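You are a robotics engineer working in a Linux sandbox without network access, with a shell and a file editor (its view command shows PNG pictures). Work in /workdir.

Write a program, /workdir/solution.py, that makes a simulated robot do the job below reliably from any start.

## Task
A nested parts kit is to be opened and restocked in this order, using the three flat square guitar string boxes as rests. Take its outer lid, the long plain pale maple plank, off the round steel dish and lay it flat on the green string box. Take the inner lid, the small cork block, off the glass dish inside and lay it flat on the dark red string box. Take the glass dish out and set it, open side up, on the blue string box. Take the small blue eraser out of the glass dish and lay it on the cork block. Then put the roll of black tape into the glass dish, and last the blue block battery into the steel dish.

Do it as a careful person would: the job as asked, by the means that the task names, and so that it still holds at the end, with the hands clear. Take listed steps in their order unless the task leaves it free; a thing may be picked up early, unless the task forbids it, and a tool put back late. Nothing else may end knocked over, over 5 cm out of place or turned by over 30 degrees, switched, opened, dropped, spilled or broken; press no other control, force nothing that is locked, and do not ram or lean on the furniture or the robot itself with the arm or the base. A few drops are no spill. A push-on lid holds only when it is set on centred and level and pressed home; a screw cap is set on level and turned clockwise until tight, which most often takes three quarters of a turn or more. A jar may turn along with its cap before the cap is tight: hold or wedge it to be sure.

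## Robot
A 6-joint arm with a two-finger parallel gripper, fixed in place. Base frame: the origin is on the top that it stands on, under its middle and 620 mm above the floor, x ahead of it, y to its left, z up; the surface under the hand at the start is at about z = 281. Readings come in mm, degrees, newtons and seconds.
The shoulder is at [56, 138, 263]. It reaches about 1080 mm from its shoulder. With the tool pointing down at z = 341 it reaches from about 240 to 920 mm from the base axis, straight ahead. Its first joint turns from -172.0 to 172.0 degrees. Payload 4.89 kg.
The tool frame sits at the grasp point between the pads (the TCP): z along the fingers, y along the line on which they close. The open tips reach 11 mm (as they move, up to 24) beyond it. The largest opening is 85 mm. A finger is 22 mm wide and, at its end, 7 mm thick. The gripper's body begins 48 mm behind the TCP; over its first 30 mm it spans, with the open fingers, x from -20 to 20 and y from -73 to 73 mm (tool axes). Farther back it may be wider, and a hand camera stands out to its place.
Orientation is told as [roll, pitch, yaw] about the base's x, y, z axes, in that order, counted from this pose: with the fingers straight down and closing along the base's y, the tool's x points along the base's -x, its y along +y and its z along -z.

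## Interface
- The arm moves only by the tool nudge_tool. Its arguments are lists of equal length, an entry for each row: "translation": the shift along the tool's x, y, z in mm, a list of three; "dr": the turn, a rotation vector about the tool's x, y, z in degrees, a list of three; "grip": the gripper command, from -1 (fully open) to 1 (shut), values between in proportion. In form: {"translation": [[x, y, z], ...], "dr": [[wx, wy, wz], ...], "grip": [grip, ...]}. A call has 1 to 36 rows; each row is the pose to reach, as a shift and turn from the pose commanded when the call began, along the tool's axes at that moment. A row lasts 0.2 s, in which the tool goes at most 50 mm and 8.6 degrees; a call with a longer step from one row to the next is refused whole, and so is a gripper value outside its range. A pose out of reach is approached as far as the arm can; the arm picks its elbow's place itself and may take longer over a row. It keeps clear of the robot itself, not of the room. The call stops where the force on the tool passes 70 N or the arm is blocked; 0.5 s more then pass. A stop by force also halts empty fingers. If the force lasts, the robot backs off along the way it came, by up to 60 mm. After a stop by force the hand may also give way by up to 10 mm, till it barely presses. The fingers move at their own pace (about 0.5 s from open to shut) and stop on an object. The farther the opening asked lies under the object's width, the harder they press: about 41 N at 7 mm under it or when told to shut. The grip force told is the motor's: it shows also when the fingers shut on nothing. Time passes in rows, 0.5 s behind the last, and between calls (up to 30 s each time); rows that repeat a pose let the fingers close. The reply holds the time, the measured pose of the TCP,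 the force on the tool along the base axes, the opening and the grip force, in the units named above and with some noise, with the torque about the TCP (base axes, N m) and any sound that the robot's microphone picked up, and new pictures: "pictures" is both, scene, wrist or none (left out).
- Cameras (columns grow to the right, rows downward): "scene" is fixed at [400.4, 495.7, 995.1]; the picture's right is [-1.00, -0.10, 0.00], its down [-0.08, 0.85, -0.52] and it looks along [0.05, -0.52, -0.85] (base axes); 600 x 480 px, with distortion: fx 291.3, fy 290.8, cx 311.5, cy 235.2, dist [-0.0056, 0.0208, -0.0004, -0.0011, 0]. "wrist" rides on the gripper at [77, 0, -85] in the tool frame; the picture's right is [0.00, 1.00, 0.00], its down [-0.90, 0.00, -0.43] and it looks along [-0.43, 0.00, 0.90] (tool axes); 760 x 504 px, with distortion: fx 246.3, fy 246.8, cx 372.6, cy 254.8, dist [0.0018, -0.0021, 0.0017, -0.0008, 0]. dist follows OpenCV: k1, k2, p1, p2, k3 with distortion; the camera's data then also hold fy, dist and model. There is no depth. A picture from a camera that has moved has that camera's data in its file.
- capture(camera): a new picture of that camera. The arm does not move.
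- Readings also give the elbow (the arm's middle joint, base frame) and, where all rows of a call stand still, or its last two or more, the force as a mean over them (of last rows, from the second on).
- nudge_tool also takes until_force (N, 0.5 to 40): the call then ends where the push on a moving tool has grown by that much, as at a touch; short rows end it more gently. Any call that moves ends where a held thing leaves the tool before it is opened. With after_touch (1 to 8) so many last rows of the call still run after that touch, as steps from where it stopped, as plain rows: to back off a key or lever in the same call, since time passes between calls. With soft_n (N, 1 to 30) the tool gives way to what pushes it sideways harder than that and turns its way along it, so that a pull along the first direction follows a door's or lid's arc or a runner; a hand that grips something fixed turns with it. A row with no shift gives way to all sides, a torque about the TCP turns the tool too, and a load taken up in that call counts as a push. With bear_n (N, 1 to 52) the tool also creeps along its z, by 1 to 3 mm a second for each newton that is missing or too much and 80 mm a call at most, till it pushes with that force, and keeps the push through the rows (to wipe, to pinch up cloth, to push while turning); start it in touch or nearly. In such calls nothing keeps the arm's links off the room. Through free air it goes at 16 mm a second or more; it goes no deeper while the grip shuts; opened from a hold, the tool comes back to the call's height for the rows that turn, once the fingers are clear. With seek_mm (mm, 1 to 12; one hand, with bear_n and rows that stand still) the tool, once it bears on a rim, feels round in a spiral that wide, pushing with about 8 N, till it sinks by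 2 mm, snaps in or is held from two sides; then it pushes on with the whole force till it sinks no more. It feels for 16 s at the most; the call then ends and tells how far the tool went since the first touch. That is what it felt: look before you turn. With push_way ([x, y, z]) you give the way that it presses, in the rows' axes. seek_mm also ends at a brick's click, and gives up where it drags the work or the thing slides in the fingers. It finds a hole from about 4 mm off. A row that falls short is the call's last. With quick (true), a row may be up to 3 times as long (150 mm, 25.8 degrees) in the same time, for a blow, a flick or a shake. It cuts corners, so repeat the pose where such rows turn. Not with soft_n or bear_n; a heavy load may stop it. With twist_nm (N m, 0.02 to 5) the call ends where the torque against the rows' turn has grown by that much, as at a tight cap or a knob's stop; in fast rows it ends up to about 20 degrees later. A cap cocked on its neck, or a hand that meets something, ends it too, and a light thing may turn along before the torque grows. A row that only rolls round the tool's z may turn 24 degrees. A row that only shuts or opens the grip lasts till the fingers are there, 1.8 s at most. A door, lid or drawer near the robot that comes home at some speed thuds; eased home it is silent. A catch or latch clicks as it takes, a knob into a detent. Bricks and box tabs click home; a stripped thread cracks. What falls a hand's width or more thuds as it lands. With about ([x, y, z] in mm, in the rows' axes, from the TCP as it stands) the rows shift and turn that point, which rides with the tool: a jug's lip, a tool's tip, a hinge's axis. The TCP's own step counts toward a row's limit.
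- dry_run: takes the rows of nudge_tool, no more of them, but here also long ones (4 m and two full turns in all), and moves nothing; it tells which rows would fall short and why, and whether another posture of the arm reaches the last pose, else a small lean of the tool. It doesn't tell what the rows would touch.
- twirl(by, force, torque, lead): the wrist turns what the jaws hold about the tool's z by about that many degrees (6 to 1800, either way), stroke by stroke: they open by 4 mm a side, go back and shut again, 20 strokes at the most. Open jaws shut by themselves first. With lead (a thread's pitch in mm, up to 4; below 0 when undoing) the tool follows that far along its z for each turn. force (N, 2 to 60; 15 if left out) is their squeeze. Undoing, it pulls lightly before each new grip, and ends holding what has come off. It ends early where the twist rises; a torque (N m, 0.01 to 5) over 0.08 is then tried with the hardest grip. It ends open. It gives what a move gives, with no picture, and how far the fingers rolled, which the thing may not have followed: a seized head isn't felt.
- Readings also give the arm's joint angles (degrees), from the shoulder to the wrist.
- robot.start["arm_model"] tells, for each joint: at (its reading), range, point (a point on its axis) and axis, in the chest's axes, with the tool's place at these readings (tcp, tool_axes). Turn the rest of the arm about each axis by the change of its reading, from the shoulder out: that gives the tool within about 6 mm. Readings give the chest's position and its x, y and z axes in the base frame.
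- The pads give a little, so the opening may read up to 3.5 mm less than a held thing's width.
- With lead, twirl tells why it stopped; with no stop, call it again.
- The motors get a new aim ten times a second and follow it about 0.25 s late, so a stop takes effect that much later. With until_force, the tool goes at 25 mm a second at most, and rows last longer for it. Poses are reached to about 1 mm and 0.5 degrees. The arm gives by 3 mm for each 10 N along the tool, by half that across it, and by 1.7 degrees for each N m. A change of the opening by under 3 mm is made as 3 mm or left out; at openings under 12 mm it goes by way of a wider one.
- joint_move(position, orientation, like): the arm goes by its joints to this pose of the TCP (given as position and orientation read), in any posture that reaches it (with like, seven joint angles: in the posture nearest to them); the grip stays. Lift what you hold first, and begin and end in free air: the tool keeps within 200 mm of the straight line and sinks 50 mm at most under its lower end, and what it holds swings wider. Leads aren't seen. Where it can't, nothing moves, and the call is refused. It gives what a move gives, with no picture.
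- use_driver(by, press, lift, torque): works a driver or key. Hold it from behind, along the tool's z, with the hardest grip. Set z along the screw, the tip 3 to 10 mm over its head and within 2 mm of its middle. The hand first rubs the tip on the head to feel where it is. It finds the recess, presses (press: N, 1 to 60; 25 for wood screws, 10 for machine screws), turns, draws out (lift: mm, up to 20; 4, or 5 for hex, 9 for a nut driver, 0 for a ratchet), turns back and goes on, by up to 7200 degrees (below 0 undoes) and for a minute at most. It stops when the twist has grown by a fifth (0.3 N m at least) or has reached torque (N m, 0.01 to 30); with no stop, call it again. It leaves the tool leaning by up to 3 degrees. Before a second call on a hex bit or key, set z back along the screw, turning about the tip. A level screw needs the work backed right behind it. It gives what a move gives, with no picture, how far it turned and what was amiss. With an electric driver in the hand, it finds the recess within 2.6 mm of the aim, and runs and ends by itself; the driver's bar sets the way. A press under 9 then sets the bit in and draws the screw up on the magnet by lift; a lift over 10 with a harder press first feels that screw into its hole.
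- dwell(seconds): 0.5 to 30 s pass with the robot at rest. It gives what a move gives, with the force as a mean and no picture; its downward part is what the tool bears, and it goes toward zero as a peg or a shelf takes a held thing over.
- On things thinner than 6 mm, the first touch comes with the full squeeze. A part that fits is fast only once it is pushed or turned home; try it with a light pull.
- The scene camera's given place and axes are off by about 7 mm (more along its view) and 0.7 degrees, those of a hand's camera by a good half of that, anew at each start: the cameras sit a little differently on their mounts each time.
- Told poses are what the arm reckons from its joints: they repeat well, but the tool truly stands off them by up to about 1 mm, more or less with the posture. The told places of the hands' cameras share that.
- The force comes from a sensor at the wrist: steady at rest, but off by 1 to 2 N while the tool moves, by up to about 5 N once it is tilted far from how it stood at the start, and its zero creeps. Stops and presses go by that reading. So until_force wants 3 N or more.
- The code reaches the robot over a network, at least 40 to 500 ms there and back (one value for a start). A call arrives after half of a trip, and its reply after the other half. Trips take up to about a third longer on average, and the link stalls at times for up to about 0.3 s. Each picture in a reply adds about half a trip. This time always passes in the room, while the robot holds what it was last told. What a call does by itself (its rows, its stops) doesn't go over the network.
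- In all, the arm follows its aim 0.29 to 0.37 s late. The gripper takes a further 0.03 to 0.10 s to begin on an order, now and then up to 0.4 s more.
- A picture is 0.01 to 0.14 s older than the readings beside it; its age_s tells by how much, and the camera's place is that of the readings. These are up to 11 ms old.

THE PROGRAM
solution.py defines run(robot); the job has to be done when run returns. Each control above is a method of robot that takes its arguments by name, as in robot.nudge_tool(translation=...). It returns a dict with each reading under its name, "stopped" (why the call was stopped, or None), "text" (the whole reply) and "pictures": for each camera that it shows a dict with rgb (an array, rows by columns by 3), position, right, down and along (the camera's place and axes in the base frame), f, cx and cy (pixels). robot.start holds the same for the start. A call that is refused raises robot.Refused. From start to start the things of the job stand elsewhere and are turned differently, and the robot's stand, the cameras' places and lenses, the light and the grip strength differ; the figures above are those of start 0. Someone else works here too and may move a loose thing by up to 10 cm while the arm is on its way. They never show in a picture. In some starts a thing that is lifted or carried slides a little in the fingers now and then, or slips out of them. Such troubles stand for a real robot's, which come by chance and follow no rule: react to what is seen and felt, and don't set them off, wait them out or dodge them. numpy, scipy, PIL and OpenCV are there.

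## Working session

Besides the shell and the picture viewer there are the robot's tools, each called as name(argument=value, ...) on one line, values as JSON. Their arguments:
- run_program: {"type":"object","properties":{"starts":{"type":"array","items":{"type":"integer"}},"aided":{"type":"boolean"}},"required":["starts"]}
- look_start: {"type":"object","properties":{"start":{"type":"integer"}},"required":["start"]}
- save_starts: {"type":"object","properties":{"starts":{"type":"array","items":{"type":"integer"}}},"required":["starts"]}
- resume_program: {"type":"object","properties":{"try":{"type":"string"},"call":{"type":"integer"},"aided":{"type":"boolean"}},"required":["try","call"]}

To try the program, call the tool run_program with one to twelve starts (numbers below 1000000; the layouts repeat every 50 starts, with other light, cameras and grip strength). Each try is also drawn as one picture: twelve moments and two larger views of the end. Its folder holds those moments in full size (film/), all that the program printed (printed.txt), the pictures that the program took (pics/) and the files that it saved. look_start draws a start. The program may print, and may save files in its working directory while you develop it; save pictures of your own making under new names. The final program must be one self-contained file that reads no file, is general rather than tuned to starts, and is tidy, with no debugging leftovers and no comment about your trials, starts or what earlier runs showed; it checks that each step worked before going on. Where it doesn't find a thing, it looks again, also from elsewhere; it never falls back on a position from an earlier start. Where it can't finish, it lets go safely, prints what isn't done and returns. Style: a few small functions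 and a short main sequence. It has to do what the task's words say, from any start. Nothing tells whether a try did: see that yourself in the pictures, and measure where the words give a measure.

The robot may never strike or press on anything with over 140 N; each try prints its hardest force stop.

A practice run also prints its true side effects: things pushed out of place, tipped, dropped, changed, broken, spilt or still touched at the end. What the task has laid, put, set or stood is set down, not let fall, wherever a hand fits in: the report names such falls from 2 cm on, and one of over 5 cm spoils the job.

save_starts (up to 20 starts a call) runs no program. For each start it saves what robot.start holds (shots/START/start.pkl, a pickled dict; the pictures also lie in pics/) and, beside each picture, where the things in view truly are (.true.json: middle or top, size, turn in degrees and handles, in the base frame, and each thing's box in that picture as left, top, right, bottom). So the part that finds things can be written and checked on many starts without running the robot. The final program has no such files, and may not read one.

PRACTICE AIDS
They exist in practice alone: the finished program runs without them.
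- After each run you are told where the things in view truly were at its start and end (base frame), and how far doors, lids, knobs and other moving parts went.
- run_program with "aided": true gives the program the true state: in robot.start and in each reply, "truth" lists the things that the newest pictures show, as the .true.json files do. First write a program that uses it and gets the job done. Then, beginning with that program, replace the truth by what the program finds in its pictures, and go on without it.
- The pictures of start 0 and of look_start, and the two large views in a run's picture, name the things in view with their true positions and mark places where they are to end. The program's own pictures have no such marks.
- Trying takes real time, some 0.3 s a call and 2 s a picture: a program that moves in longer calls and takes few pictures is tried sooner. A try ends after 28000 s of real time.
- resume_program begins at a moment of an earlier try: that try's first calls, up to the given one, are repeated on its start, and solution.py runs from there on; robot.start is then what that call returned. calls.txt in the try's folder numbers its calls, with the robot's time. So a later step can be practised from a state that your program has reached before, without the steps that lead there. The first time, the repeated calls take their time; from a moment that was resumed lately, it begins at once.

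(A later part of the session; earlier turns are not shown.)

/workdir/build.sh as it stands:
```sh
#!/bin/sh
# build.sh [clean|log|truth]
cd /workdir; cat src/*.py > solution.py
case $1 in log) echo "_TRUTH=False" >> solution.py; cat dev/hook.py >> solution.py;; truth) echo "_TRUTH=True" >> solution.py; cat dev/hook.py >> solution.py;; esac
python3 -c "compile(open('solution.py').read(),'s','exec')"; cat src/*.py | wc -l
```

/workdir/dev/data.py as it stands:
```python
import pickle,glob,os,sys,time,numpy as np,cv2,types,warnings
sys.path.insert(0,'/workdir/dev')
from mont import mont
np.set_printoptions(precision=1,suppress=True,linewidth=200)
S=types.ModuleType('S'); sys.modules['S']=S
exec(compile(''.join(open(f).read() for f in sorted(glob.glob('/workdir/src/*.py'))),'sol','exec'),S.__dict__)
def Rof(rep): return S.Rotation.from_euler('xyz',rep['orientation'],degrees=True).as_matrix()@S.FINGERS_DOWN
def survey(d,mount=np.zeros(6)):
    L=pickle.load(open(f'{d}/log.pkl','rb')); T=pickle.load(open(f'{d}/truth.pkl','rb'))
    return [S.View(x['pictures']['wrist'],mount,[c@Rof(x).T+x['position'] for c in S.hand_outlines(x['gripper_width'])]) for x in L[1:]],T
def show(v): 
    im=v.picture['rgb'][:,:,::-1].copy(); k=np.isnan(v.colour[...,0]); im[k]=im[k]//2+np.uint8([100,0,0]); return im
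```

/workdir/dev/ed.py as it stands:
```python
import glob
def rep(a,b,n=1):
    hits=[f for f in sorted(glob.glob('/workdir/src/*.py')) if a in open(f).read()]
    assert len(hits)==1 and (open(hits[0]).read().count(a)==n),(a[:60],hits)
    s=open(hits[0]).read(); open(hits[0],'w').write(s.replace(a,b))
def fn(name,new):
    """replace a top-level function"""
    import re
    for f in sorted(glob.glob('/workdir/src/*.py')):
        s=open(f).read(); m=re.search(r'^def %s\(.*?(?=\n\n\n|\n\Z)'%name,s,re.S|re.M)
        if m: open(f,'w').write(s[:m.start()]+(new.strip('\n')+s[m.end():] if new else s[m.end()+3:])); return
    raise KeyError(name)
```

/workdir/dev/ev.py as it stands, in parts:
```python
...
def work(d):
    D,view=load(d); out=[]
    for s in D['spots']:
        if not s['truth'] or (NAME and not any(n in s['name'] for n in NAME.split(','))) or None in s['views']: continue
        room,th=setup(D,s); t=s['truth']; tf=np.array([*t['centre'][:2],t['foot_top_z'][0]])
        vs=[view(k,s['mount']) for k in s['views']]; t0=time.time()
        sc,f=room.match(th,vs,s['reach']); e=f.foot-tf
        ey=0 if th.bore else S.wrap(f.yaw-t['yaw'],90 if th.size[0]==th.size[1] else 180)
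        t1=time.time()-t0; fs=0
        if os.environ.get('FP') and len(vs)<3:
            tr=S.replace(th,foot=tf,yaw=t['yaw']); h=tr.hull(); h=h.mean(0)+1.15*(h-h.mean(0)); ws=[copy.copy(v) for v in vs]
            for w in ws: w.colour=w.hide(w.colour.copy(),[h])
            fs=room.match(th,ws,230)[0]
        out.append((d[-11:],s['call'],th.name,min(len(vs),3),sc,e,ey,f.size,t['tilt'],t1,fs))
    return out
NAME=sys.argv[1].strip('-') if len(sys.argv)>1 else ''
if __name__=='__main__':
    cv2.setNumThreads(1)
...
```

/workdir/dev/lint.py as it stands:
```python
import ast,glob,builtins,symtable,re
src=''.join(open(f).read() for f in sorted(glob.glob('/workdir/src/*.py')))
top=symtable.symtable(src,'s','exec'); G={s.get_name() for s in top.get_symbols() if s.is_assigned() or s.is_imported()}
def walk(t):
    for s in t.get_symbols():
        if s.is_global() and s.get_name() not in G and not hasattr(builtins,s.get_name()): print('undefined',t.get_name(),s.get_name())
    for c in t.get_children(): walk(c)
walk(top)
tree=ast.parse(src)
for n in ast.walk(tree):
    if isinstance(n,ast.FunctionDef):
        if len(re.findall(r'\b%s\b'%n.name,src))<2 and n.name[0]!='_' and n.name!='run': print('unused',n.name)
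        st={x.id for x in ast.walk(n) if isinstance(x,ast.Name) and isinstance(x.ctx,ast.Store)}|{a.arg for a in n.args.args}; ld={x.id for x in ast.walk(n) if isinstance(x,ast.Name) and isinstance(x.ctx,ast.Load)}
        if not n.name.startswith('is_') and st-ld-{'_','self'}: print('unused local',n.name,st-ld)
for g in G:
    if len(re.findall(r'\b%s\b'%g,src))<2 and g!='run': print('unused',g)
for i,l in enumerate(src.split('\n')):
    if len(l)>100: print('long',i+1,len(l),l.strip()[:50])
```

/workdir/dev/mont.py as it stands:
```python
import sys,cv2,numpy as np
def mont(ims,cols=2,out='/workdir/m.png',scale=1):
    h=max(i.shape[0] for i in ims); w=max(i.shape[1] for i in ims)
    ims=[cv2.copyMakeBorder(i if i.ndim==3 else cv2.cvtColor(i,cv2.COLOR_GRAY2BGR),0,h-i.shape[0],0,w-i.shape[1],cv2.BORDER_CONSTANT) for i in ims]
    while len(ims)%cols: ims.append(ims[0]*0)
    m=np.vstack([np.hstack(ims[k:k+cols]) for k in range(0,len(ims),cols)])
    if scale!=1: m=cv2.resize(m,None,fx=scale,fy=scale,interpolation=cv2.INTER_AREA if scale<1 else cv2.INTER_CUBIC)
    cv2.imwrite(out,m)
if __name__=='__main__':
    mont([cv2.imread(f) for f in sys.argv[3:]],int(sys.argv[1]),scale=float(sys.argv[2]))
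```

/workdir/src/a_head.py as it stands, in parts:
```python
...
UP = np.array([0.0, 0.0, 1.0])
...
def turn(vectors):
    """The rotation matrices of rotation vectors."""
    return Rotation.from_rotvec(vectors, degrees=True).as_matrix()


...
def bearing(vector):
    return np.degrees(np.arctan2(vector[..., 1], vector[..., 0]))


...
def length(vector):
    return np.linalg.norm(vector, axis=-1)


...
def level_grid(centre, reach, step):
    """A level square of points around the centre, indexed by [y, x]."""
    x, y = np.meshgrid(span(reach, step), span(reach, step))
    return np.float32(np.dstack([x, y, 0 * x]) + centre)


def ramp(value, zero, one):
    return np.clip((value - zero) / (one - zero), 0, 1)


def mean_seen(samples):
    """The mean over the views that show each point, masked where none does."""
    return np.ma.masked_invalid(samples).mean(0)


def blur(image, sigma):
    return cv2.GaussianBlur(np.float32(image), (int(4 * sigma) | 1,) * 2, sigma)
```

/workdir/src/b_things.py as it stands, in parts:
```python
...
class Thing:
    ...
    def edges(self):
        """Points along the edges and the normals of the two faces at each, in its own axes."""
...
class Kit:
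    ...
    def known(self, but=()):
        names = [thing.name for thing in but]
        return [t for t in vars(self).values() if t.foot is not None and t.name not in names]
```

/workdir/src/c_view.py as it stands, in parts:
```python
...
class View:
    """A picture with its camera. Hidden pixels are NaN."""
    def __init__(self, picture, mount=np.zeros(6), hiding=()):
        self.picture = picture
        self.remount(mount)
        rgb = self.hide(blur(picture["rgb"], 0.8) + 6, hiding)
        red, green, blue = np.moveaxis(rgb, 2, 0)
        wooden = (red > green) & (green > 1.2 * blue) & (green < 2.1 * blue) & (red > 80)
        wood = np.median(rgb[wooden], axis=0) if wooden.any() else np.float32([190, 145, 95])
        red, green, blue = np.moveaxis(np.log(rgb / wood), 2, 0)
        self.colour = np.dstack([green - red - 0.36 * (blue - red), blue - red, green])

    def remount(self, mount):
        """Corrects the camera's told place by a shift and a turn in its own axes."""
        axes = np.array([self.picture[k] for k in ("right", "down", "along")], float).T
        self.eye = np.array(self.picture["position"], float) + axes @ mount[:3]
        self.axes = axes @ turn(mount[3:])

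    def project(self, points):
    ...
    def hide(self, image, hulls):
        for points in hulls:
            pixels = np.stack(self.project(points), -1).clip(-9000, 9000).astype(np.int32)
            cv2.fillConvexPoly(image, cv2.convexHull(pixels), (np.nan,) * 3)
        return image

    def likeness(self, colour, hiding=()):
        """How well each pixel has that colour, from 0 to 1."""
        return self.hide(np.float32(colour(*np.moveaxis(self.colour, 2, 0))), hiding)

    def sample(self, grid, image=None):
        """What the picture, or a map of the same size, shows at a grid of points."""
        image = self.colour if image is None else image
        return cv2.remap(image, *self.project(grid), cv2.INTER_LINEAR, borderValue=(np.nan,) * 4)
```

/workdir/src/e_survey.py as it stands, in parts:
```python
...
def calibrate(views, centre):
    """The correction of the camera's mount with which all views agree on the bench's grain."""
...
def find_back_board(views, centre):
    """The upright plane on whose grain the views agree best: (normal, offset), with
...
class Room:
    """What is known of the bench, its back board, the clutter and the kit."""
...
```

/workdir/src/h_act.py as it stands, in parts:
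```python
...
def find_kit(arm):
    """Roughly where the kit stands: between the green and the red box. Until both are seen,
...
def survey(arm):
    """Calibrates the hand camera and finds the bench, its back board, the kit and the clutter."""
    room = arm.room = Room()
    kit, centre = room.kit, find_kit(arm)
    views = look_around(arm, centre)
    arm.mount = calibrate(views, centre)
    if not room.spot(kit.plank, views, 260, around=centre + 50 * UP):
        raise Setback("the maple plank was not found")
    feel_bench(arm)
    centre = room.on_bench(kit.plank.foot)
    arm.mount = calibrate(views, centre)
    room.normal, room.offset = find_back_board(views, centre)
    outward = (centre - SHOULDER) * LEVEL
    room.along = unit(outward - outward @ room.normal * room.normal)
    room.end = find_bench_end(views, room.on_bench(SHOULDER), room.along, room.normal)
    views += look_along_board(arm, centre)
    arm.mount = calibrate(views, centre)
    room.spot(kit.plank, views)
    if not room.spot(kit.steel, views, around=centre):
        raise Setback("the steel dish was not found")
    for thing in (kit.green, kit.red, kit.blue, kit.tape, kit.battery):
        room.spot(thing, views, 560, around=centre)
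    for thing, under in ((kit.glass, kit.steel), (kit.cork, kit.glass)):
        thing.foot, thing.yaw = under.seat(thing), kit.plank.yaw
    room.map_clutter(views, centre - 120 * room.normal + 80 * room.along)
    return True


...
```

View /workdir/m.png

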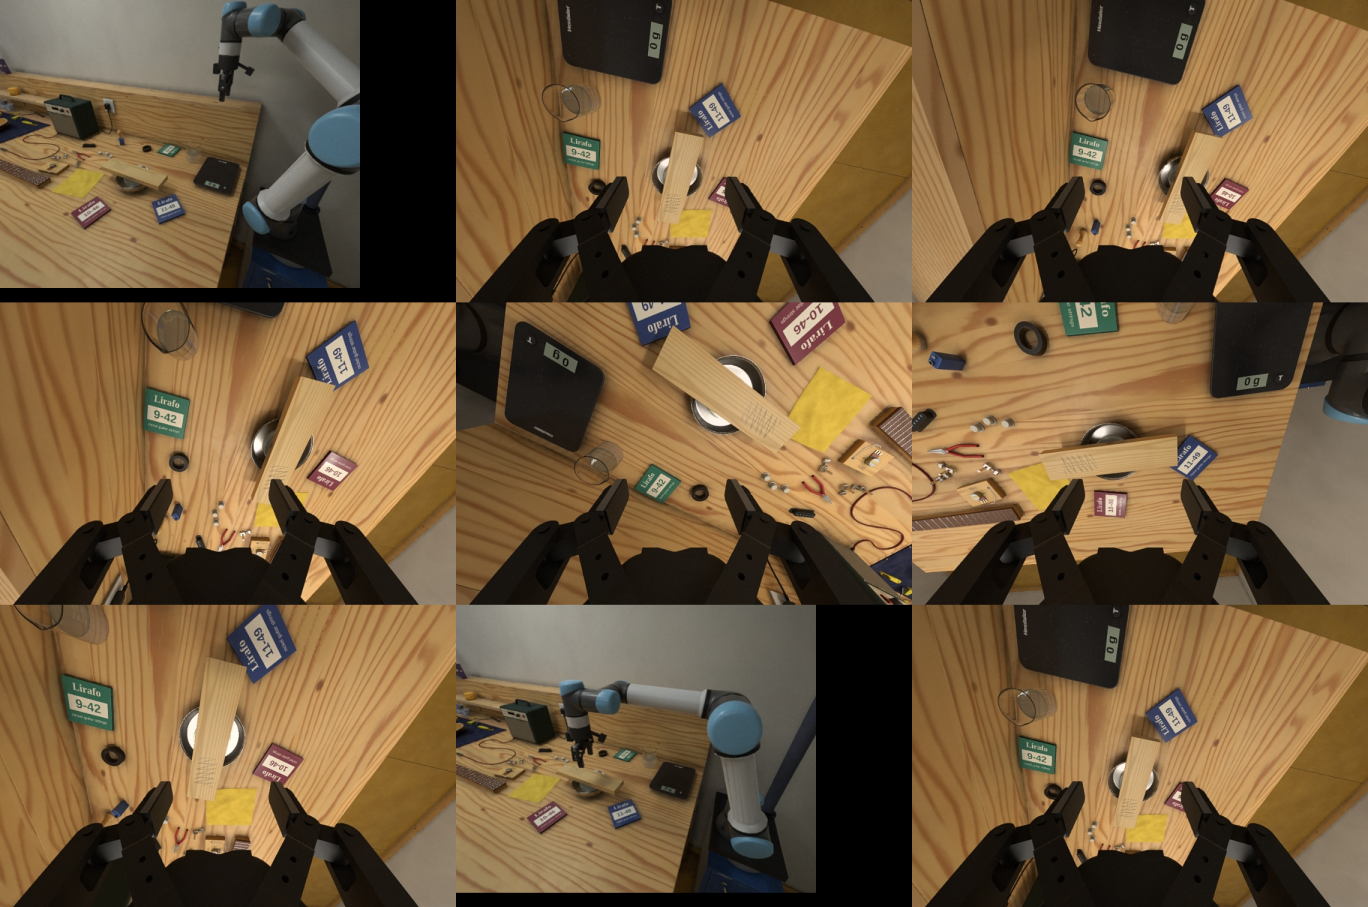

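```bash
cd /workdir/dev && cat > cal.py <<'E'
from data import *
def load(d,n=6,first=0):
    P=pickle.load(open(d+'/dev.pkl','rb')); ks=[k for k in sorted(P['views']) if len(P['views'][k][1])][first:first+n]
    vs=[S.View(dict(P['views'][k][0],rgb=cv2.imread(f'{d}/v{k:03d}.png')[:,:,::-1]),np.zeros(6),P['views'][k][1]) for k in ks]
    return vs,np.array([*P['views'][ks[-1]][2]['steel parts dish']['centre'][:2],281.]),P
def ortho(vs,c,m):
    g=S.level_grid(c,330,1.5); o=[]
    for v in vs:
        v.remount(np.array(m,float)); im=np.float32(v.picture['rgb'][:,:,::-1]); im[np.isnan(v.colour[...,0])]=np.nan; o.append(v.sample(g,im))
    return np.uint8(S.mean_seen(o).filled(0))[::-1]
E
python3 - <<'E'
from cal import *
vs,c,P=load('../runs/016_start51')
m=S.calibrate(vs,c); print(m)
cv2.imwrite('../m.png',np.hstack([ortho(vs,c,x) for x in (np.zeros(6),m,[-7.7,6.9,-1.4,1.5,1.5,-.2])]))
E
grep -h calibrate ../runs/01[126]*/dev.txt | cut -d' ' -f3- | cut -d'(' -f1 | paste - - - | head -20
```

```text
[-8.1  4.4 -4.7  1.2  1.4 -0. ]
[ 1.7  1.5  6.5  0.3 -0.1 -0.3] 	[ 2.1  0.9  4.9  0.2 -0.2 -0.2] 	[ 0.9  4.3 -6.3  0.5 -0.3 -0.1] 
[ 0.9  2.6 -7.4  0.3 -0.3  0. ] 	[ 0.8 -2.1  0.4  0.2  0.4  0.1] 	[ 2.  -4.2 -1.1 -0.2  0.1  0.2] 
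[0.4 1.6 0.1 0.3 0.3 0.5] 	[ 0.9  1.1 -0.7  0.2  0.2  0.5] 	[-0.6  2.5 -2.8  0.1  0.2 -0.3] 
[-0.4  0.4 -4.4 -0.3  0.1 -0.3] 	[-3.6  3.8  6.6  0.1 -0.1 -0.3] 	[-3.6  1.5  4.5 -0.2 -0.2 -0.2] 
[-0.9  1.1 -6.7  0.4  0.4 -0.3] 	[-0.9  2.2 -5.4  0.6  0.4 -0.3] 	[-0.8  0.9 -7.3  0.4  0.2 -0.1] 
[ 0.1  2.3 -4.8  0.4  0.3 -0.4] 	[ 0.1  1.5 -4.5  0.4  0.3 -0.4] 	[-0.1  1.6 -5.3  0.4  0.3 -0.4] 
[ 4.5 -0.4  6.7 -0.  -0.   0.3] 	[ 4.5 -1.   7.2 -0.1 -0.   0.4] 	[ 4.5 -0.7  7.4 -0.  -0.1  0.4] 
[ 5.8 -2.5  1.6  0.3  0.2 -0.3] 	[ 5.9 -2.2  1.1  0.3  0.2 -0.3] 	[ 5.9 -2.9  1.4  0.2  0.2 -0.2] 
[ 4.3  2.7 -1.1  0.1  0.3 -0.5] 	[ 4.2  2.5 -1.1  0.1  0.3 -0.5] 	[ 4.3  2.1 -1.8 -0.   0.2 -0.5] 
[ 5.3  2.8  8.4  0.2  0.2 -0.2] 	[ 5.2  2.4  8.8  0.2  0.2 -0.2] 	[ 5.3  3.   8.6  0.3  0.2 -0. ] 
[-0.9  1.3  0.9  0.   0.3 -0.4] 	[-0.9  1.5  0.8  0.   0.4 -0.5] 	[-0.3  1.   0.7 -0.1  0.3 -0.5] 
[-1.9  0.3 -0.2  0.1 -0.2 -0.2] 	[-2.3 -0.3 -1.  -0.1 -0.2 -0.1] 	[-2.1 -0.3 -0.3 -0.  -0.2 -0.2] 
[ 1.2  0.9  3.3 -0.3 -0.1 -0.5] 	[ 1.1  0.7  2.9 -0.4 -0.1 -0.5] 	[ 1.1 -0.5  2.4 -0.5 -0.2 -0.5] 
[ 5.1  2.3  0.5  0.4 -0.2  0. ] 	[ 5.1  1.9  0.7  0.4 -0.2  0. ] 	[ 4.7  1.5  0.3  0.3 -0.2  0.1] 
[ 4.4  2.3 -1.2  0.   0.3 -0.5] 	[ 4.4  2.1 -1.3  0.   0.3 -0.5] 	[ 4.5  1.9 -1.6 -0.   0.2 -0.5] 
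[-5.   5.1 -6.5  1.3  1.1 -0.1] 	[-7.8  3.4 -4.2  1.1  1.4  0.1] 	[-4.6  5.2 -5.3  1.3  1.  -0. ] 
[-7.5  3.8 -4.3  1.1  1.4 -0. ] 	[-7.7  6.9 -1.4  1.5  1.5 -0.2] 	[-5.3  5.1 -5.   1.4  1.1 -0.1] 
```

View /workdir/m.png

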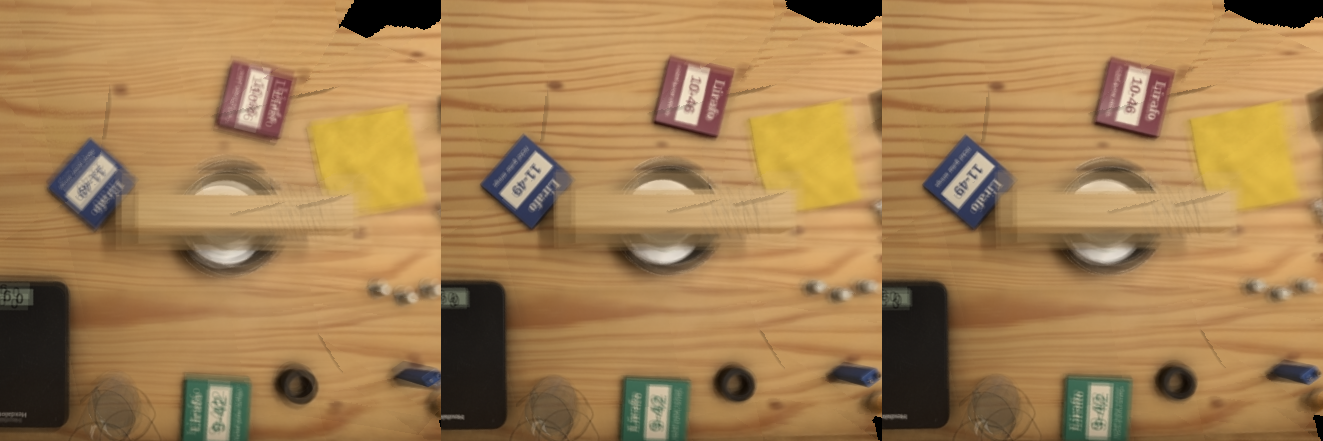

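```bash
cd /workdir/dev && cat >> cal.py <<'E'
def votes(views,centre):
    grid = S.level_grid(centre, 600, 3.0); patterns = []
    for view in views:
        green = S.blur(view.colour[..., 0], 1)
        green[~(view.likeness(S.is_wood) > 0.5)] = np.nan
        patterns.append(np.clip(green - S.blur(green, 5), -0.02, 0.02))
    votes = np.zeros(grid.shape[:2])
    for height in range(40, 220, 3):
        seen = np.nan_to_num([v.sample(grid + np.float32(height * S.UP), p) for v, p in zip(views, patterns)])
        votes += seen.sum(0) ** 2 - (seen ** 2).sum(0)
    return votes,patterns
def g3(a): return cv2.cvtColor(np.uint8(np.clip(np.nan_to_num(a),0,1)*255),cv2.COLOR_GRAY2BGR)
E
python3 - <<'E'
from cal import *
vs,c,P=load('../runs/016_start51')
m=S.calibrate(vs,c); V,pt=votes(vs,c); v=vs[3]
r=lambda a:cv2.resize(a,(570,378),interpolation=cv2.INTER_AREA)
cv2.imwrite('../m.png',np.vstack([np.hstack([r(g3(.5+V[::-1]/abs(V).max())),r(g3(.5+25*pt[3])),r(show(v))]),np.hstack([r(g3(v.likeness(f))) for f in (S.is_maple,S.is_grey,S.is_wood)])]))
E
```

```text
(no output)
```

View /workdir/m.png

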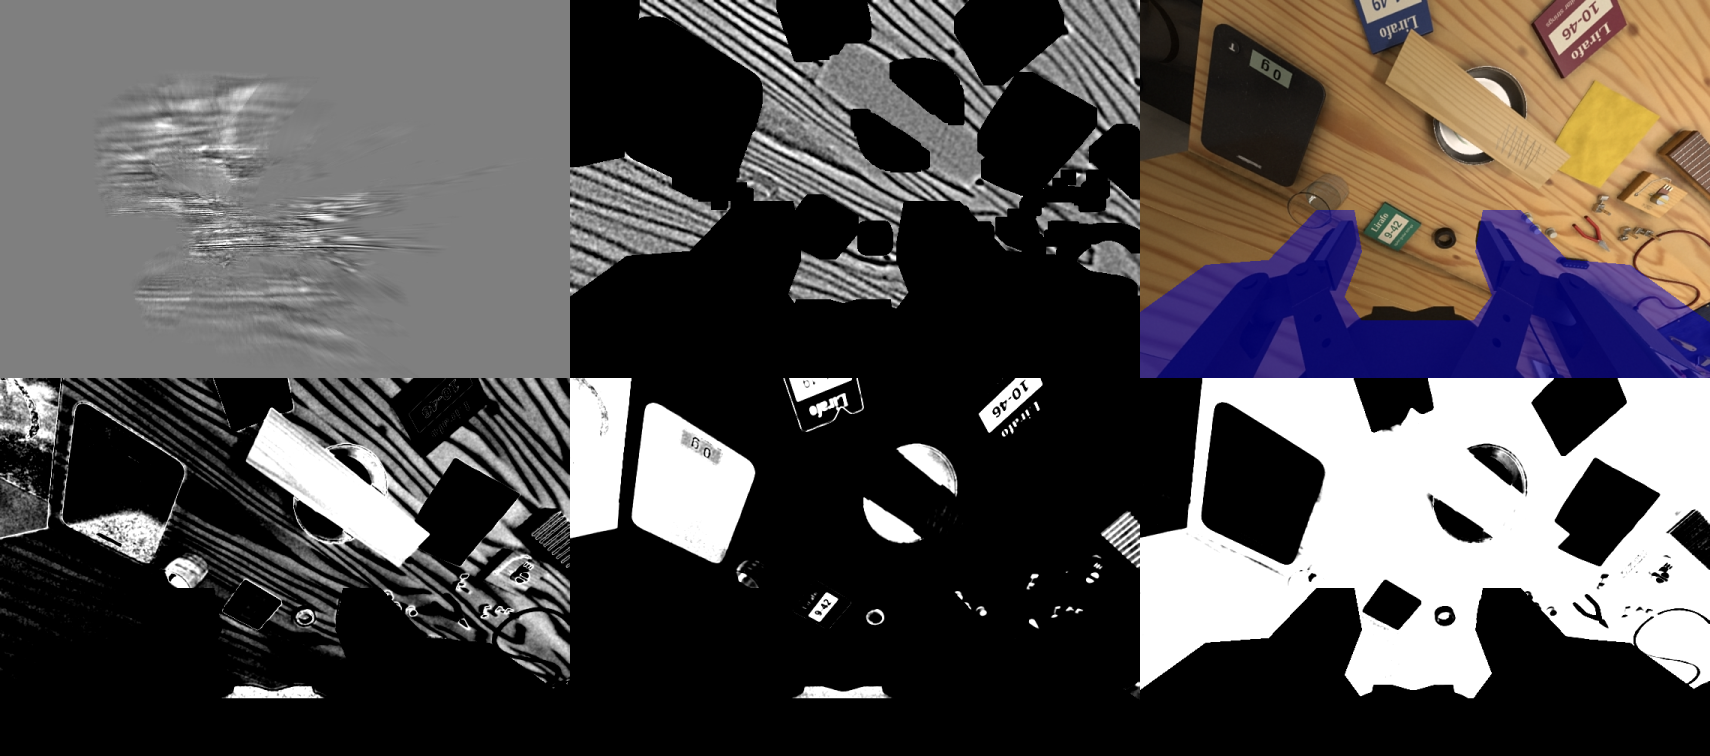

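```bash
cd /workdir/dev && cat >> cal.py <<'E'
NM={'plank':'maple blank','green':'green string box','red':'red string box','blue':'blue string box','steel':'steel parts dish','tape':'black insulating tape'}
def truekit(P):
    ks=[k for k in sorted(P['views']) if len(P['views'][k][1])]; T=P['views'][ks[5]][2]; k=S.Kit()
    for a,b in NM.items():
        t=getattr(k,a); t.foot=np.array([*T[b]['centre'][:2],T[b]['foot_top_z'][0]]); t.yaw=T[b]['yaw']
    return k
def overlay(v,k):
    im=v.picture['rgb'][:,:,::-1].copy()
    for t in k.known():
        p,a,b=t.edges(); p=p[b[:,2]>0]@S.turn(t.yaw*S.UP).T+t.foot
        for x,y in zip(*v.project(p)): cv2.circle(im,(round(x),round(y)),1,(0,0,255),-1)
    return im
E
python3 - <<'E'
from cal import *
vs,c,P=load('../runs/016_start51')
m=S.calibrate(vs,c); k=truekit(P); o=[overlay(v,k)[:400,100:660] for v in vs]
print({a:b for a,b in vs[0].picture.items() if a!='rgb'})
cv2.imwrite('../m.png',np.vstack([np.hstack(o[:3]),np.hstack(o[3:])]))
E
```

```text
{'position': array([435.2, 152.8, 667.8]), 'right': array([-0.2,  1. , -0. ]), 'down': array([0.9, 0.2, 0.4]), 'along': array([ 0.4,  0.1, -0.9]), 'f': 246.3, 'cx': 372.6, 'cy': 254.8, 'fy': 246.8, 'dist': array([ 0., -0.,  0., -0.,  0.]), 'model': 'radial', 'age_s': 0.02, 'id': 3}
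```

View /workdir/m.png

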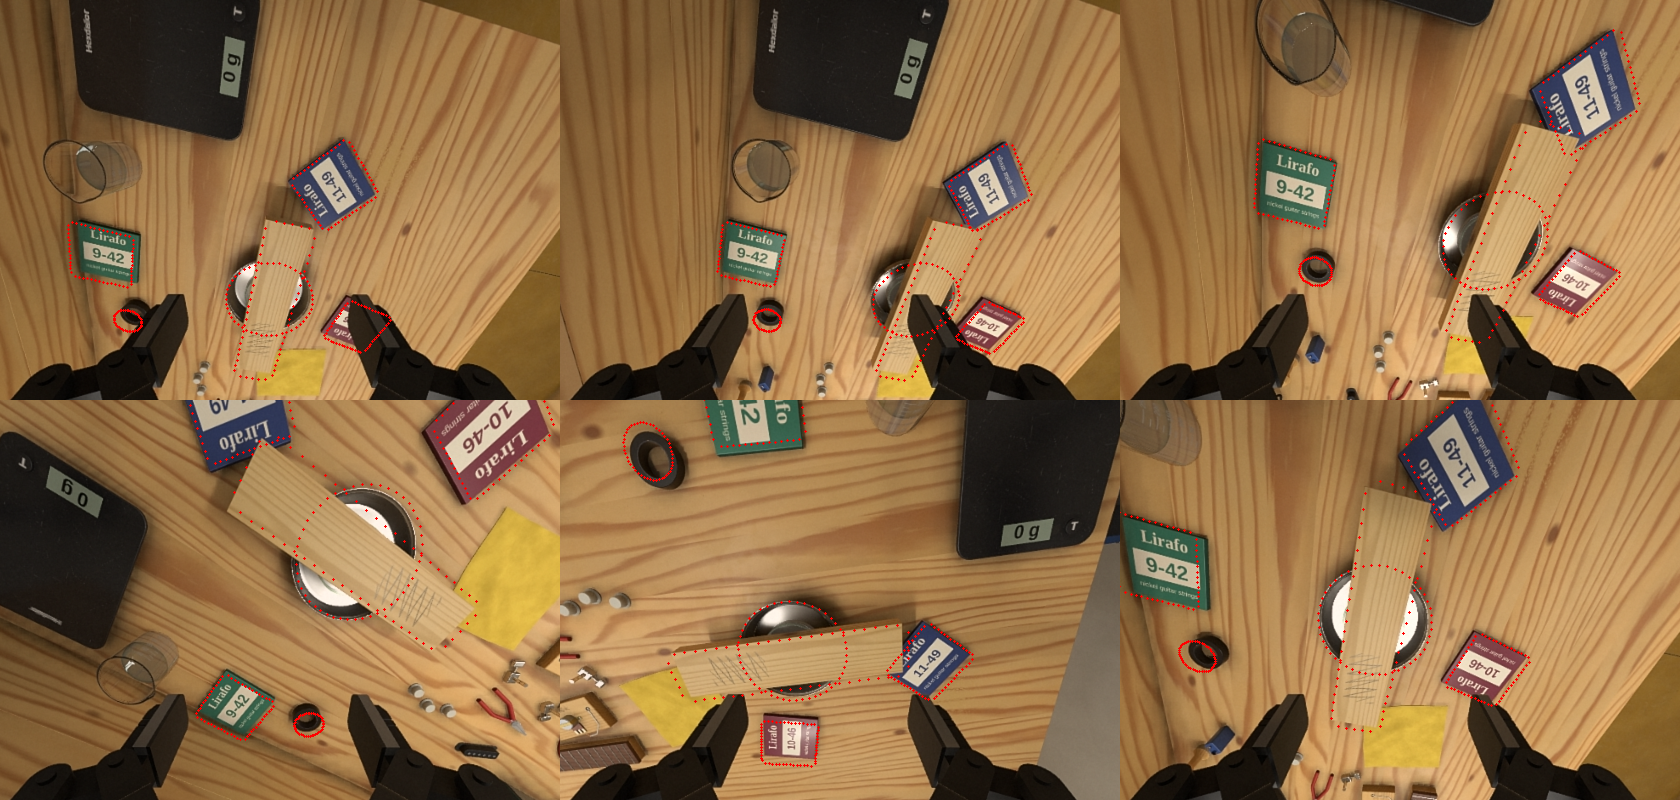

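```bash
cd /workdir/dev && cat > t10.py <<'E'
from cal import *
from scipy import ndimage
from multiprocessing import Pool
def patches(view,grid,sigma):
    c=view.sample(grid+np.float32(7*S.UP)); g,b,l=np.moveaxis(c,2,0)
    return S.blur(S.ramp(abs(g),0.1,0.2)+S.ramp(abs(b-.25),0.6,0.85),sigma)
def step(views,grid,mount,pat,sigma,gain):
    probes=np.diag([0.5, 0.5, 0.5, 0.1, 0.1, 0.1])
    def mismatch(mount):
        for view in views: view.remount(mount)
        seen = np.ma.masked_invalid([pat(view, grid, sigma)[::2, ::2] for view in views])
        return (seen - seen.mean(0)).filled(np.nan)
    error = mismatch(mount)
    slopes = np.stack([mismatch(mount + probe) - error for probe in probes], -1)
    usable = np.isfinite(slopes).all(-1)
    spread = ndimage.uniform_filter(np.nan_to_num(error) ** 2, (1, 7, 7))[usable]
    weight = 1 / (spread + np.median(spread) + (1e-8 if pat is S.grain else EPS))
    return mount + gain*np.linalg.lstsq(slopes[usable] * weight[:, None], -error[usable] * weight)[0]@probes, np.median(spread)
EPS=0.02
fine=[(S.grain,s,1.5) for s in (3,3,2,2,1.5,1,1,1)]
SCH={'old':fine,'long':[(S.grain,s,1.5) for s in (6,6,5,5,4,4,3,3,3,3,2,2,2,2)]+fine[2:],'patch':[(patches,s,1.2) for s in (5,5,4,3,2,2,2)]+fine[2:]}
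def run(vs,c,m,sch,verbose=False):
    g=S.level_grid(c,330,2.0)
    for p,s,gain in SCH[sch]:
        m,e=step(vs,g,m,p,s,gain)
        if verbose: print(s,m.round(2).tolist(),'%.2e'%e)
    return m,e
if __name__=='__main__':
    vs,c,P=load('../runs/016_start51')
    for s in SCH: print(s); run(vs,c,np.zeros(6),s,True)
E
python3 t10.py
```

```text
old
3 [-1.33, -0.06, -0.54, 0.22, 0.27, 0.01] 6.55e-05
3 [-2.53, -0.4, -1.58, 0.41, 0.52, 0.05] 5.26e-05
2 [-3.41, -0.12, -2.48, 0.55, 0.67, 0.05] 1.07e-04
2 [-4.18, 0.48, -3.5, 0.66, 0.81, 0.01] 8.90e-05
1.5 [-5.62, 1.36, -4.13, 0.79, 1.01, 0.02] 1.07e-04
1 [-7.01, 2.4, -4.41, 0.93, 1.21, 0.04] 1.01e-04
1 [-7.68, 3.45, -4.67, 1.08, 1.34, 0.0] 9.49e-05
1 [-8.12, 4.38, -4.73, 1.23, 1.44, -0.04] 9.18e-05
long
6 [-1.21, 0.03, -0.28, 0.12, 0.29, 0.0] 1.17e-05
6 [-2.01, -0.1, -1.51, 0.34, 0.5, -0.05] 8.37e-06
5 [-3.08, -0.2, -2.59, 0.49, 0.67, -0.03] 9.66e-06
5 [-3.76, 0.07, -4.18, 0.56, 0.8, -0.04] 6.97e-06
4 [-4.31, 0.45, -5.06, 0.63, 0.92, -0.02] 8.90e-06
4 [-4.64, 1.01, -6.22, 0.71, 1.04, 0.01] 7.26e-06
3 [-3.96, 1.66, -7.63, 0.76, 1.02, -0.04] 1.44e-05
3 [-3.17, 2.3, -8.9, 0.8, 0.96, -0.11] 1.16e-05
3 [-2.41, 3.03, -9.75, 0.86, 0.92, -0.2] 9.71e-06
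3 [-1.81, 3.72, -10.72, 0.91, 0.87, -0.28] 8.77e-06
2 [-1.08, 4.61, -11.86, 0.97, 0.79, -0.37] 2.29e-05
2 [-0.51, 5.31, -12.8, 1.02, 0.72, -0.45] 1.93e-05
2 [-0.01, 5.76, -13.47, 1.05, 0.66, -0.48] 1.70e-05
2 [0.4, 6.03, -13.95, 1.06, 0.61, -0.49] 1.56e-05
2 [0.64, 6.16, -14.27, 1.06, 0.58, -0.48] 1.51e-05
2 [0.89, 6.23, -14.56, 1.06, 0.55, -0.47] 1.48e-05
1.5 [0.87, 6.37, -14.75, 1.06, 0.55, -0.46] 2.20e-05
1 [0.69, 6.75, -14.79, 1.11, 0.58, -0.45] 2.58e-05
1 [0.58, 7.13, -14.82, 1.16, 0.61, -0.44] 2.73e-05
1 [0.43, 7.56, -14.8, 1.22, 0.64, -0.43] 2.91e-05
patch
5 [0.49, -0.6, -4.21, 0.11, 0.12, 0.09] 3.93e-18
5 [1.06, -0.85, -7.3, 0.16, 0.18, 0.01] 2.20e-18
4 [1.26, -0.49, -11.72, 0.12, 0.22, -0.06] 2.55e-19
3 [1.83, -0.03, -14.55, 0.1, 0.22, -0.12] 4.97e-20
2 [1.92, 0.21, -16.14, 0.1, 0.21, -0.12] 6.29e-20
2 [2.21, 0.41, -17.09, 0.1, 0.19, -0.15] 3.76e-20
2 [2.28, 0.48, -17.43, 0.1, 0.18, -0.14] 6.20e-20
2 [2.27, 0.69, -17.97, 0.17, 0.21, -0.13] 5.17e-06
2 [2.42, 0.96, -18.05, 0.19, 0.18, -0.15] 3.77e-06
1.5 [2.36, 1.05, -17.97, 0.21, 0.19, -0.15] 5.25e-06
1 [2.35, 1.29, -17.87, 0.24, 0.2, -0.16] 6.65e-06
1 [2.36, 1.45, -17.82, 0.27, 0.2, -0.17] 6.79e-06
1 [2.37, 1.59, -17.79, 0.29, 0.2, -0.17] 6.86e-06
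```

```bash
cd /workdir/dev && cat > e5.py <<'E'
from ed import *
rep('''        self.picture = picture
        self.remount(mount)
        rgb = self.hide(blur(picture["rgb"], 0.8) + 6, hiding)
''','''        self.picture, self.hiding = picture, hiding
        self.remount(mount)
        self.develop()

    def develop(self):
        rgb = self.hide(blur(self.picture["rgb"], 0.8) + 6, self.hiding)
''')
fn('calibrate','''
def colour_patches(view, grid, sigma):
    """Where a view shows flat, strongly coloured things on a plane."""
    green, blue, _ = np.moveaxis(view.sample(grid + np.float32(7 * UP)), 2, 0)
    return blur(ramp(abs(green), 0.1, 0.2) + ramp(abs(blue - 0.25), 0.6, 0.85), sigma)


def align(views, grid, patterns, noise):
    """The change of the camera's mount that best brings the views' patterns together."""
    terms = []
    for view, pattern in zip(views, patterns):
        ray = grid - np.float32(view.eye)
        dy, dx = np.gradient(pattern, grid[0, 1, 0] - grid[0, 0, 0])
        slope = np.dstack([dx, dy, -(dx * ray[..., 0] + dy * ray[..., 1]) / ray[..., 2]])[::2, ::2]
        lever = np.radians(np.cross(ray[::2, ::2], slope))
        terms.append(np.dstack([slope @ view.axes, lever @ view.axes, pattern[::2, ::2]]))
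    usable = np.isfinite(terms).all(-1)
    terms = np.where(usable[..., None], terms, 0)
    terms -= usable[..., None] * terms.sum(0) / np.maximum(usable.sum(0), 1)[..., None]
    spread = ndimage.uniform_filter(terms[..., 6] ** 2, (1, 7, 7))[usable]
    terms = terms[usable] / (spread + np.median(spread) + noise)[:, None]
    return np.linalg.lstsq(terms[:, :6], terms[:, 6], rcond=None)[0]


def calibrate(views, centre, mount):
    """The correction of the camera's mount with which all views agree on the bench's pattern."""
    grid = level_grid(centre, 330, 2.0)
    coarse = [(colour_patches, sigma, 0.02) for sigma in (6, 5, 5, 4, 3, 3, 2, 2)]
    fine = [(grain, sigma, 1e-8) for sigma in (2, 2, 2, 1.5, 1.5, 1, 1, 1, 1, 1)]
    for pattern, sigma, noise in fine if mount.any() else coarse + fine:
        mount = mount + 1.3 * align(views, grid, [pattern(v, grid, sigma) for v in views], noise)
        for view in views:
            view.remount(mount)
    for view in views:
        view.develop()
    return mount
''')
rep("calibrate(views, centre)\n","calibrate(views, centre, arm.mount)\n",3)
rep('''    room = arm.room = Room()
    kit, centre = room.kit, find_kit(arm)
''','''    arm.room, arm.mount = Room(), np.zeros(6)
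    room, kit = arm.room, arm.room.kit
    centre = find_kit(arm)
''')
E
python3 e5.py; cat > t11.py <<'E'
from cal import *
from multiprocessing import Pool
def work(d):
    try: vs,c,P=load(d,6 if '51' in d else 20)
    except Exception as e: return d,None,''
    if len(vs)<6: return d,None,''
    c[2]=P['room'][0] if '51' not in d else 280.8; t=time.time()
    m6=S.calibrate(vs[:6],c,np.zeros(6)); [v.remount(m6) or v.develop() for v in vs]; m=S.calibrate(vs,c,m6); t=time.time()-t; m2=S.calibrate(vs,c,m)
    n,o=S.find_back_board(vs[:6],c)
    rng=np.random.default_rng(int(d[-1])); errs=[]
    for k in range(4):
        e=rng.normal(size=6)*[8,8,15,.8,.8,.8]; ws=[]
        for v in vs[:6]:
            v.remount(m6-e); ws.append(S.View(dict(v.picture,position=v.eye,right=v.axes[:,0],down=v.axes[:,1],along=v.axes[:,2]),np.zeros(6),v.hiding))
        errs.append(round(float(S.length((S.calibrate(ws,c+rng.normal(size=3)*[50,50,0],np.zeros(6))-e)[:3])),1))
    return d,m,'%s %s %s again %.1f board %.1f %.1f conv %s %.0fs'%(d[-11:],m6,m,S.length((m2-m)[:3]),S.bearing(n),c@n-o,errs,t)
if __name__=='__main__':
    cv2.setNumThreads(1)
    with Pool(2) as p: R=p.map(work,sorted(glob.glob('/workdir/runs/01[126]*')),1)
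    for r in R: print(r[2])
    pickle.dump({r[0]:r[1] for r in R},open('mounts.pkl','wb'))
E
OMP_NUM_THREADS=1 python3 t11.py
```

```text
/011_start0 [ 1.9 -0.7  5.6 -0.  -0.2 -0.2] [ 2.1 -0.4  4.9  0.1 -0.2 -0.2] again 0.0 board 90.0 345.0 conv [0.1, 0.2, 0.3, 0.1] 4s
/011_start1 [ 1.   2.2 -7.2  0.2 -0.3 -0. ] [ 0.9  2.  -7.5  0.2 -0.3  0. ] again 0.0 board 90.0 344.0 conv [0.2, 0.2, 0.3, 0.2] 4s
011_start26 [ 1.4 -4.9 -1.  -0.3  0.3  0.1] [ 2.1 -4.9 -1.3 -0.3  0.1  0.2] again 0.0 board 135.0 345.0 conv [28.8, 0.2, 0.2, 0.2] 4s
011_start27 [ 0.2  0.5 -1.1  0.1  0.3  0.5] [ 0.9  0.7 -0.8  0.1  0.2  0.5] again 0.0 board 90.0 346.0 conv [0.2, 0.2, 0.6, 0.2] 4s
011_start33 [-0.6 -0.6 -4.3 -0.4  0.1 -0.3] [-0.4 -0.5 -4.4 -0.4  0.1 -0.3] again 0.0 board 90.0 345.0 conv [0.1, 0.4, 0.1, 0.0] 3s
/011_start8 [-3.1 -0.9  5.1 -0.6 -0.3 -0.2] [-3.6 -0.7  4.8 -0.5 -0.2 -0.2] again 0.0 board 0.0 345.0 conv [0.7, 0.0, 0.2, 0.6] 3s
012_start12 [-1.  -3.7 -8.6 -0.2  0.2 -0.2] [-0.8 -3.5 -8.8 -0.2  0.2 -0.2] again 0.0 board 90.0 345.0 conv [0.2, 0.0, 0.1, 0.4] 4s

012_start18 [ 0.3 -0.3 -5.4  0.1  0.2 -0.4] [-0.3  0.1 -5.6  0.2  0.3 -0.4] again 0.0 board 0.0 345.0 conv [1.0, 0.1, 0.2, 0.8] 3s

012_start23 [ 4.4 -1.6  6.8 -0.2 -0.   0.3] [ 4.4 -1.1  7.3 -0.1 -0.1  0.4] again 0.0 board 90.0 345.0 conv [0.3, 0.6, 0.1, 0.2] 4s
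012_start28 [ 5.9 -3.3  0.6  0.1  0.2 -0.3] [ 5.8 -3.9  1.2  0.1  0.2 -0.3] again 0.0 board 90.0 347.0 conv [0.8, 0.1, 0.3, 0.9] 4s
012_start29 [ 4.3  1.7 -1.6 -0.1  0.3 -0.5] [ 4.3  1.4 -2.1 -0.1  0.2 -0.5] again 0.0 board 90.0 345.0 conv [0.4, 0.8, 0.4, 0.5] 4s
/012_start3 [ 5.9  1.9  8.6  0.1  0.1 -0.1] [ 5.3  2.3  8.6  0.2  0.2 -0. ] again 0.0 board 0.0 342.0 conv [0.3, 0.5, 0.2, 0.2] 3s
012_start34 [-0.8  0.8  0.4 -0.1  0.3 -0.5] [-0.3  0.2  0.4 -0.2  0.3 -0.5] again 0.0 board 90.0 345.0 conv [1.0, 0.4, 0.1, 0.3] 3s
/012_start4 [-2.3 -1.1 -1.4 -0.2 -0.2 -0.2] [-2.2 -0.9 -0.7 -0.1 -0.2 -0.2] again 0.0 board 90.0 347.0 conv [0.6, 0.5, 0.3, 0.1] 4s
/012_start5 [ 1.1 -0.8  2.2 -0.6 -0.2 -0.4] [ 1.  -0.9  2.3 -0.6 -0.2 -0.5] again 0.0 board 90.0 345.0 conv [0.1, 0.7, 0.2, 0.0] 3s
/012_start6 [ 5.2  0.8 -0.   0.2 -0.2  0. ] [ 4.6  0.6  0.1  0.2 -0.2  0.1] again 0.0 board 90.0 345.0 conv [0.9, 0.2, 0.6, 0.2] 4s
016_start29 [ 4.4  1.2 -1.8 -0.1  0.2 -0.5] [ 4.4  1.3 -1.8 -0.1  0.2 -0.5] again 0.0 board 90.0 345.0 conv [0.5, 1.0, 0.4, 0.6] 3s
016_start51 [  2.3   0.8 -18.    0.2   0.2  -0.2] [  2.3   0.8 -18.    0.2   0.2  -0.2] again 0.0 board 90.0 345.0 conv [0.1, 0.2, 0.3, 0.1] 2s
```

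```bash
cd /workdir/dev && python3 - <<'E'
from ed import *
rep("in fine if mount.any() else coarse + fine:","in coarse + fine:")
E
OMP_NUM_THREADS=1 python3 t11.py | awk '{print $1,$(NF-9),$(NF-8),$(NF-6),$(NF-5)}' | paste - - - - 
sed -i "s|    D,view=load(d); out=\[\]|    D,view=load(d); out=[]; M=pickle.load(open('/workdir/dev/mounts.pkl','rb')).get(d)|; s|view(k,s\['mount'\]) for k|view(k,s['mount'] if M is None else M) for k|; s|or None in s\['views'\]: continue|or None in s['views'] or not D['views'][s['views'][0]][1]: continue|" ev.py
OMP_NUM_THREADS=1 python3 ev.py - 012_start1[28] 012_start2? 012_start[3-6] | cut -c1-130
```

```text
/011_start0 0.0 board 345.0 conv	/011_start1 0.0 board 344.0 conv	011_start26 0.0 board 345.0 conv	011_start27 0.0 board 346.0 conv
011_start33 0.0 board 345.0 conv	/011_start8 0.0 board 345.0 conv	012_start12 0.0 board 345.0 conv	
BAD 012_start23 187 battery 1 0.81 [ 3.8  5.6 -0.6] -1 (26, 17, 45) 0
BAD 012_start23 204 battery 2 0.54 [-0.5  0.4 -0.6] -15 (26, 17, 45) 0
BAD 012_start28 204 battery 2 0.58 [ 1.1 -0.9  0.5] -11 (26, 17, 45) 0
BAD /012_start3 187 battery 2 0.51 [ 2.2 -0.  -0.7] 13 (26, 17, 45) 0
BAD /012_start5 146 tape 1 0.72 [5.1 1.2 0.3] 0 (50, 50, 17) 0
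battery      1 n27  score min 0.76 (012_start28 187) med 0.86  err mean 1.9 max 3.1 yaw 9.1  t 0.4 FP 0.00
battery      2 n33  score min 0.53 (012_start18 205) med 0.85  err mean 1.8 max 3.0 yaw 5.4  t 1.4 FP 0.00
battery      3 n10  score min 0.50 (012_start28 47) med 0.61  err mean 1.4 max 2.7 yaw 6.3  t 4.2 FP 0.00
blue box     1 n10  score min 1.23 (012_start28 106) med 1.26  err mean 0.9 max 1.9 yaw 0.4  t 0.1 FP 0.00
blue box     2 n10  score min 1.14 (012_start28 116) med 1.16  err mean 0.9 max 2.1 yaw 0.4  t 0.2 FP 0.00
blue box     3 n10  score min 0.65 (/012_start6 47) med 0.75  err mean 1.3 max 2.5 yaw 0.6  t 1.1 FP 0.00
cork block   1 n20  score min 0.82 (012_start28 76) med 1.01  err mean 1.2 max 3.1 yaw 1.2  t 0.1 FP 0.00
cork block   2 n30  score min 1.06 (012_start23 93) med 1.18  err mean 1.0 max 2.3 yaw 1.3  t 0.2 FP 0.00
eraser       1 n11  score min 0.98 (/012_start4 139) med 1.31  err mean 1.4 max 2.9 yaw 1.0  t 0.2 FP 0.00
eraser       2 n22  score min 0.89 (/012_start4 133) med 1.35  err mean 0.9 max 2.5 yaw 1.3  t 0.3 FP 0.00
glass dish   1 n20  score min 0.16 (012_start28 99) med 0.32  err mean 0.9 max 1.6 yaw 0.0  t 0.0 FP 0.00
glass dish   2 n30  score min 0.30 (012_start28 97) med 0.37  err mean 0.9 max 2.3 yaw 0.0  t 0.1 FP 0.00
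green box    1 n10  score min 0.61 (/012_start6 60) med 1.11  err mean 1.3 max 2.5 yaw 1.8  t 0.1 FP 0.00
green box    2 n10  score min 0.71 (/012_start4 70) med 0.84  err mean 1.1 max 2.3 yaw 0.7  t 0.1 FP 0.00
green box    3 n10  score min 0.93 (012_start23 47) med 0.97  err mean 1.3 max 2.2 yaw 0.4  t 1.1 FP 0.00
maple plank  1 n10  score min 0.83 (012_start28 53) med 0.86  err mean 1.5 max 2.8 yaw 0.3  t 0.3 FP 0.00
maple plank  2 n20  score min 0.70 (012_start29 70) med 0.83  err mean 1.2 max 2.6 yaw 0.5  t 0.4 FP 0.00
maple plank  3 n20  score min 0.66 (/012_start3 12) med 0.81  err mean 1.1 max 2.6 yaw 0.3  t 0.9 FP 0.00
red box      1 n10  score min 1.03 (/012_start3 83) med 1.19  err mean 1.1 max 2.2 yaw 0.6  t 0.1 FP 0.00
red box      2 n10  score min 1.23 (012_start29 93) med 1.26  err mean 1.0 max 2.4 yaw 0.4  t 0.2 FP 0.00
red box      3 n10  score min 0.74 (/012_start6 47) med 0.91  err mean 1.3 max 3.4 yaw 0.9  t 1.1 FP 0.00
steel dish   1 n8   score min 0.94 (/012_start6 196) med 1.08  err mean 1.5 max 2.3 yaw 0.0  t 0.0 FP 0.00
steel dish   2 n8   score min 1.12 (/012_start6 206) med 1.16  err mean 1.0 max 1.9 yaw 0.0  t 0.1 FP 0.00
steel dish   3 n10  score min 0.59 (012_start23 47) med 0.62  err mean 1.8 max 2.8 yaw 0.0  t 0.5 FP 0.00
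tape         1 n15  score min 0.61 (012_start28 163) med 0.80  err mean 1.9 max 3.7 yaw 0.0  t 0.1 FP 0.00
tape         2 n27  score min 0.50 (012_start12 163) med 0.84  err mean 1.2 max 3.3 yaw 0.0  t 0.6 FP 0.00
tape         3 n10  score min 0.45 (/012_start5 47) med 0.59  err mean 1.8 max 3.7 yaw 0.0  t 2.0 FP 0.00awk: cmd. line:1: (FILENAME=- FNR=8) fatal: attempt to access field -9
```

```bash
cd /workdir && python3 dev/lint.py | grep -v long; ./build.sh log
```

```text
undefined top self
unused wrap
unused wrap
1192
```

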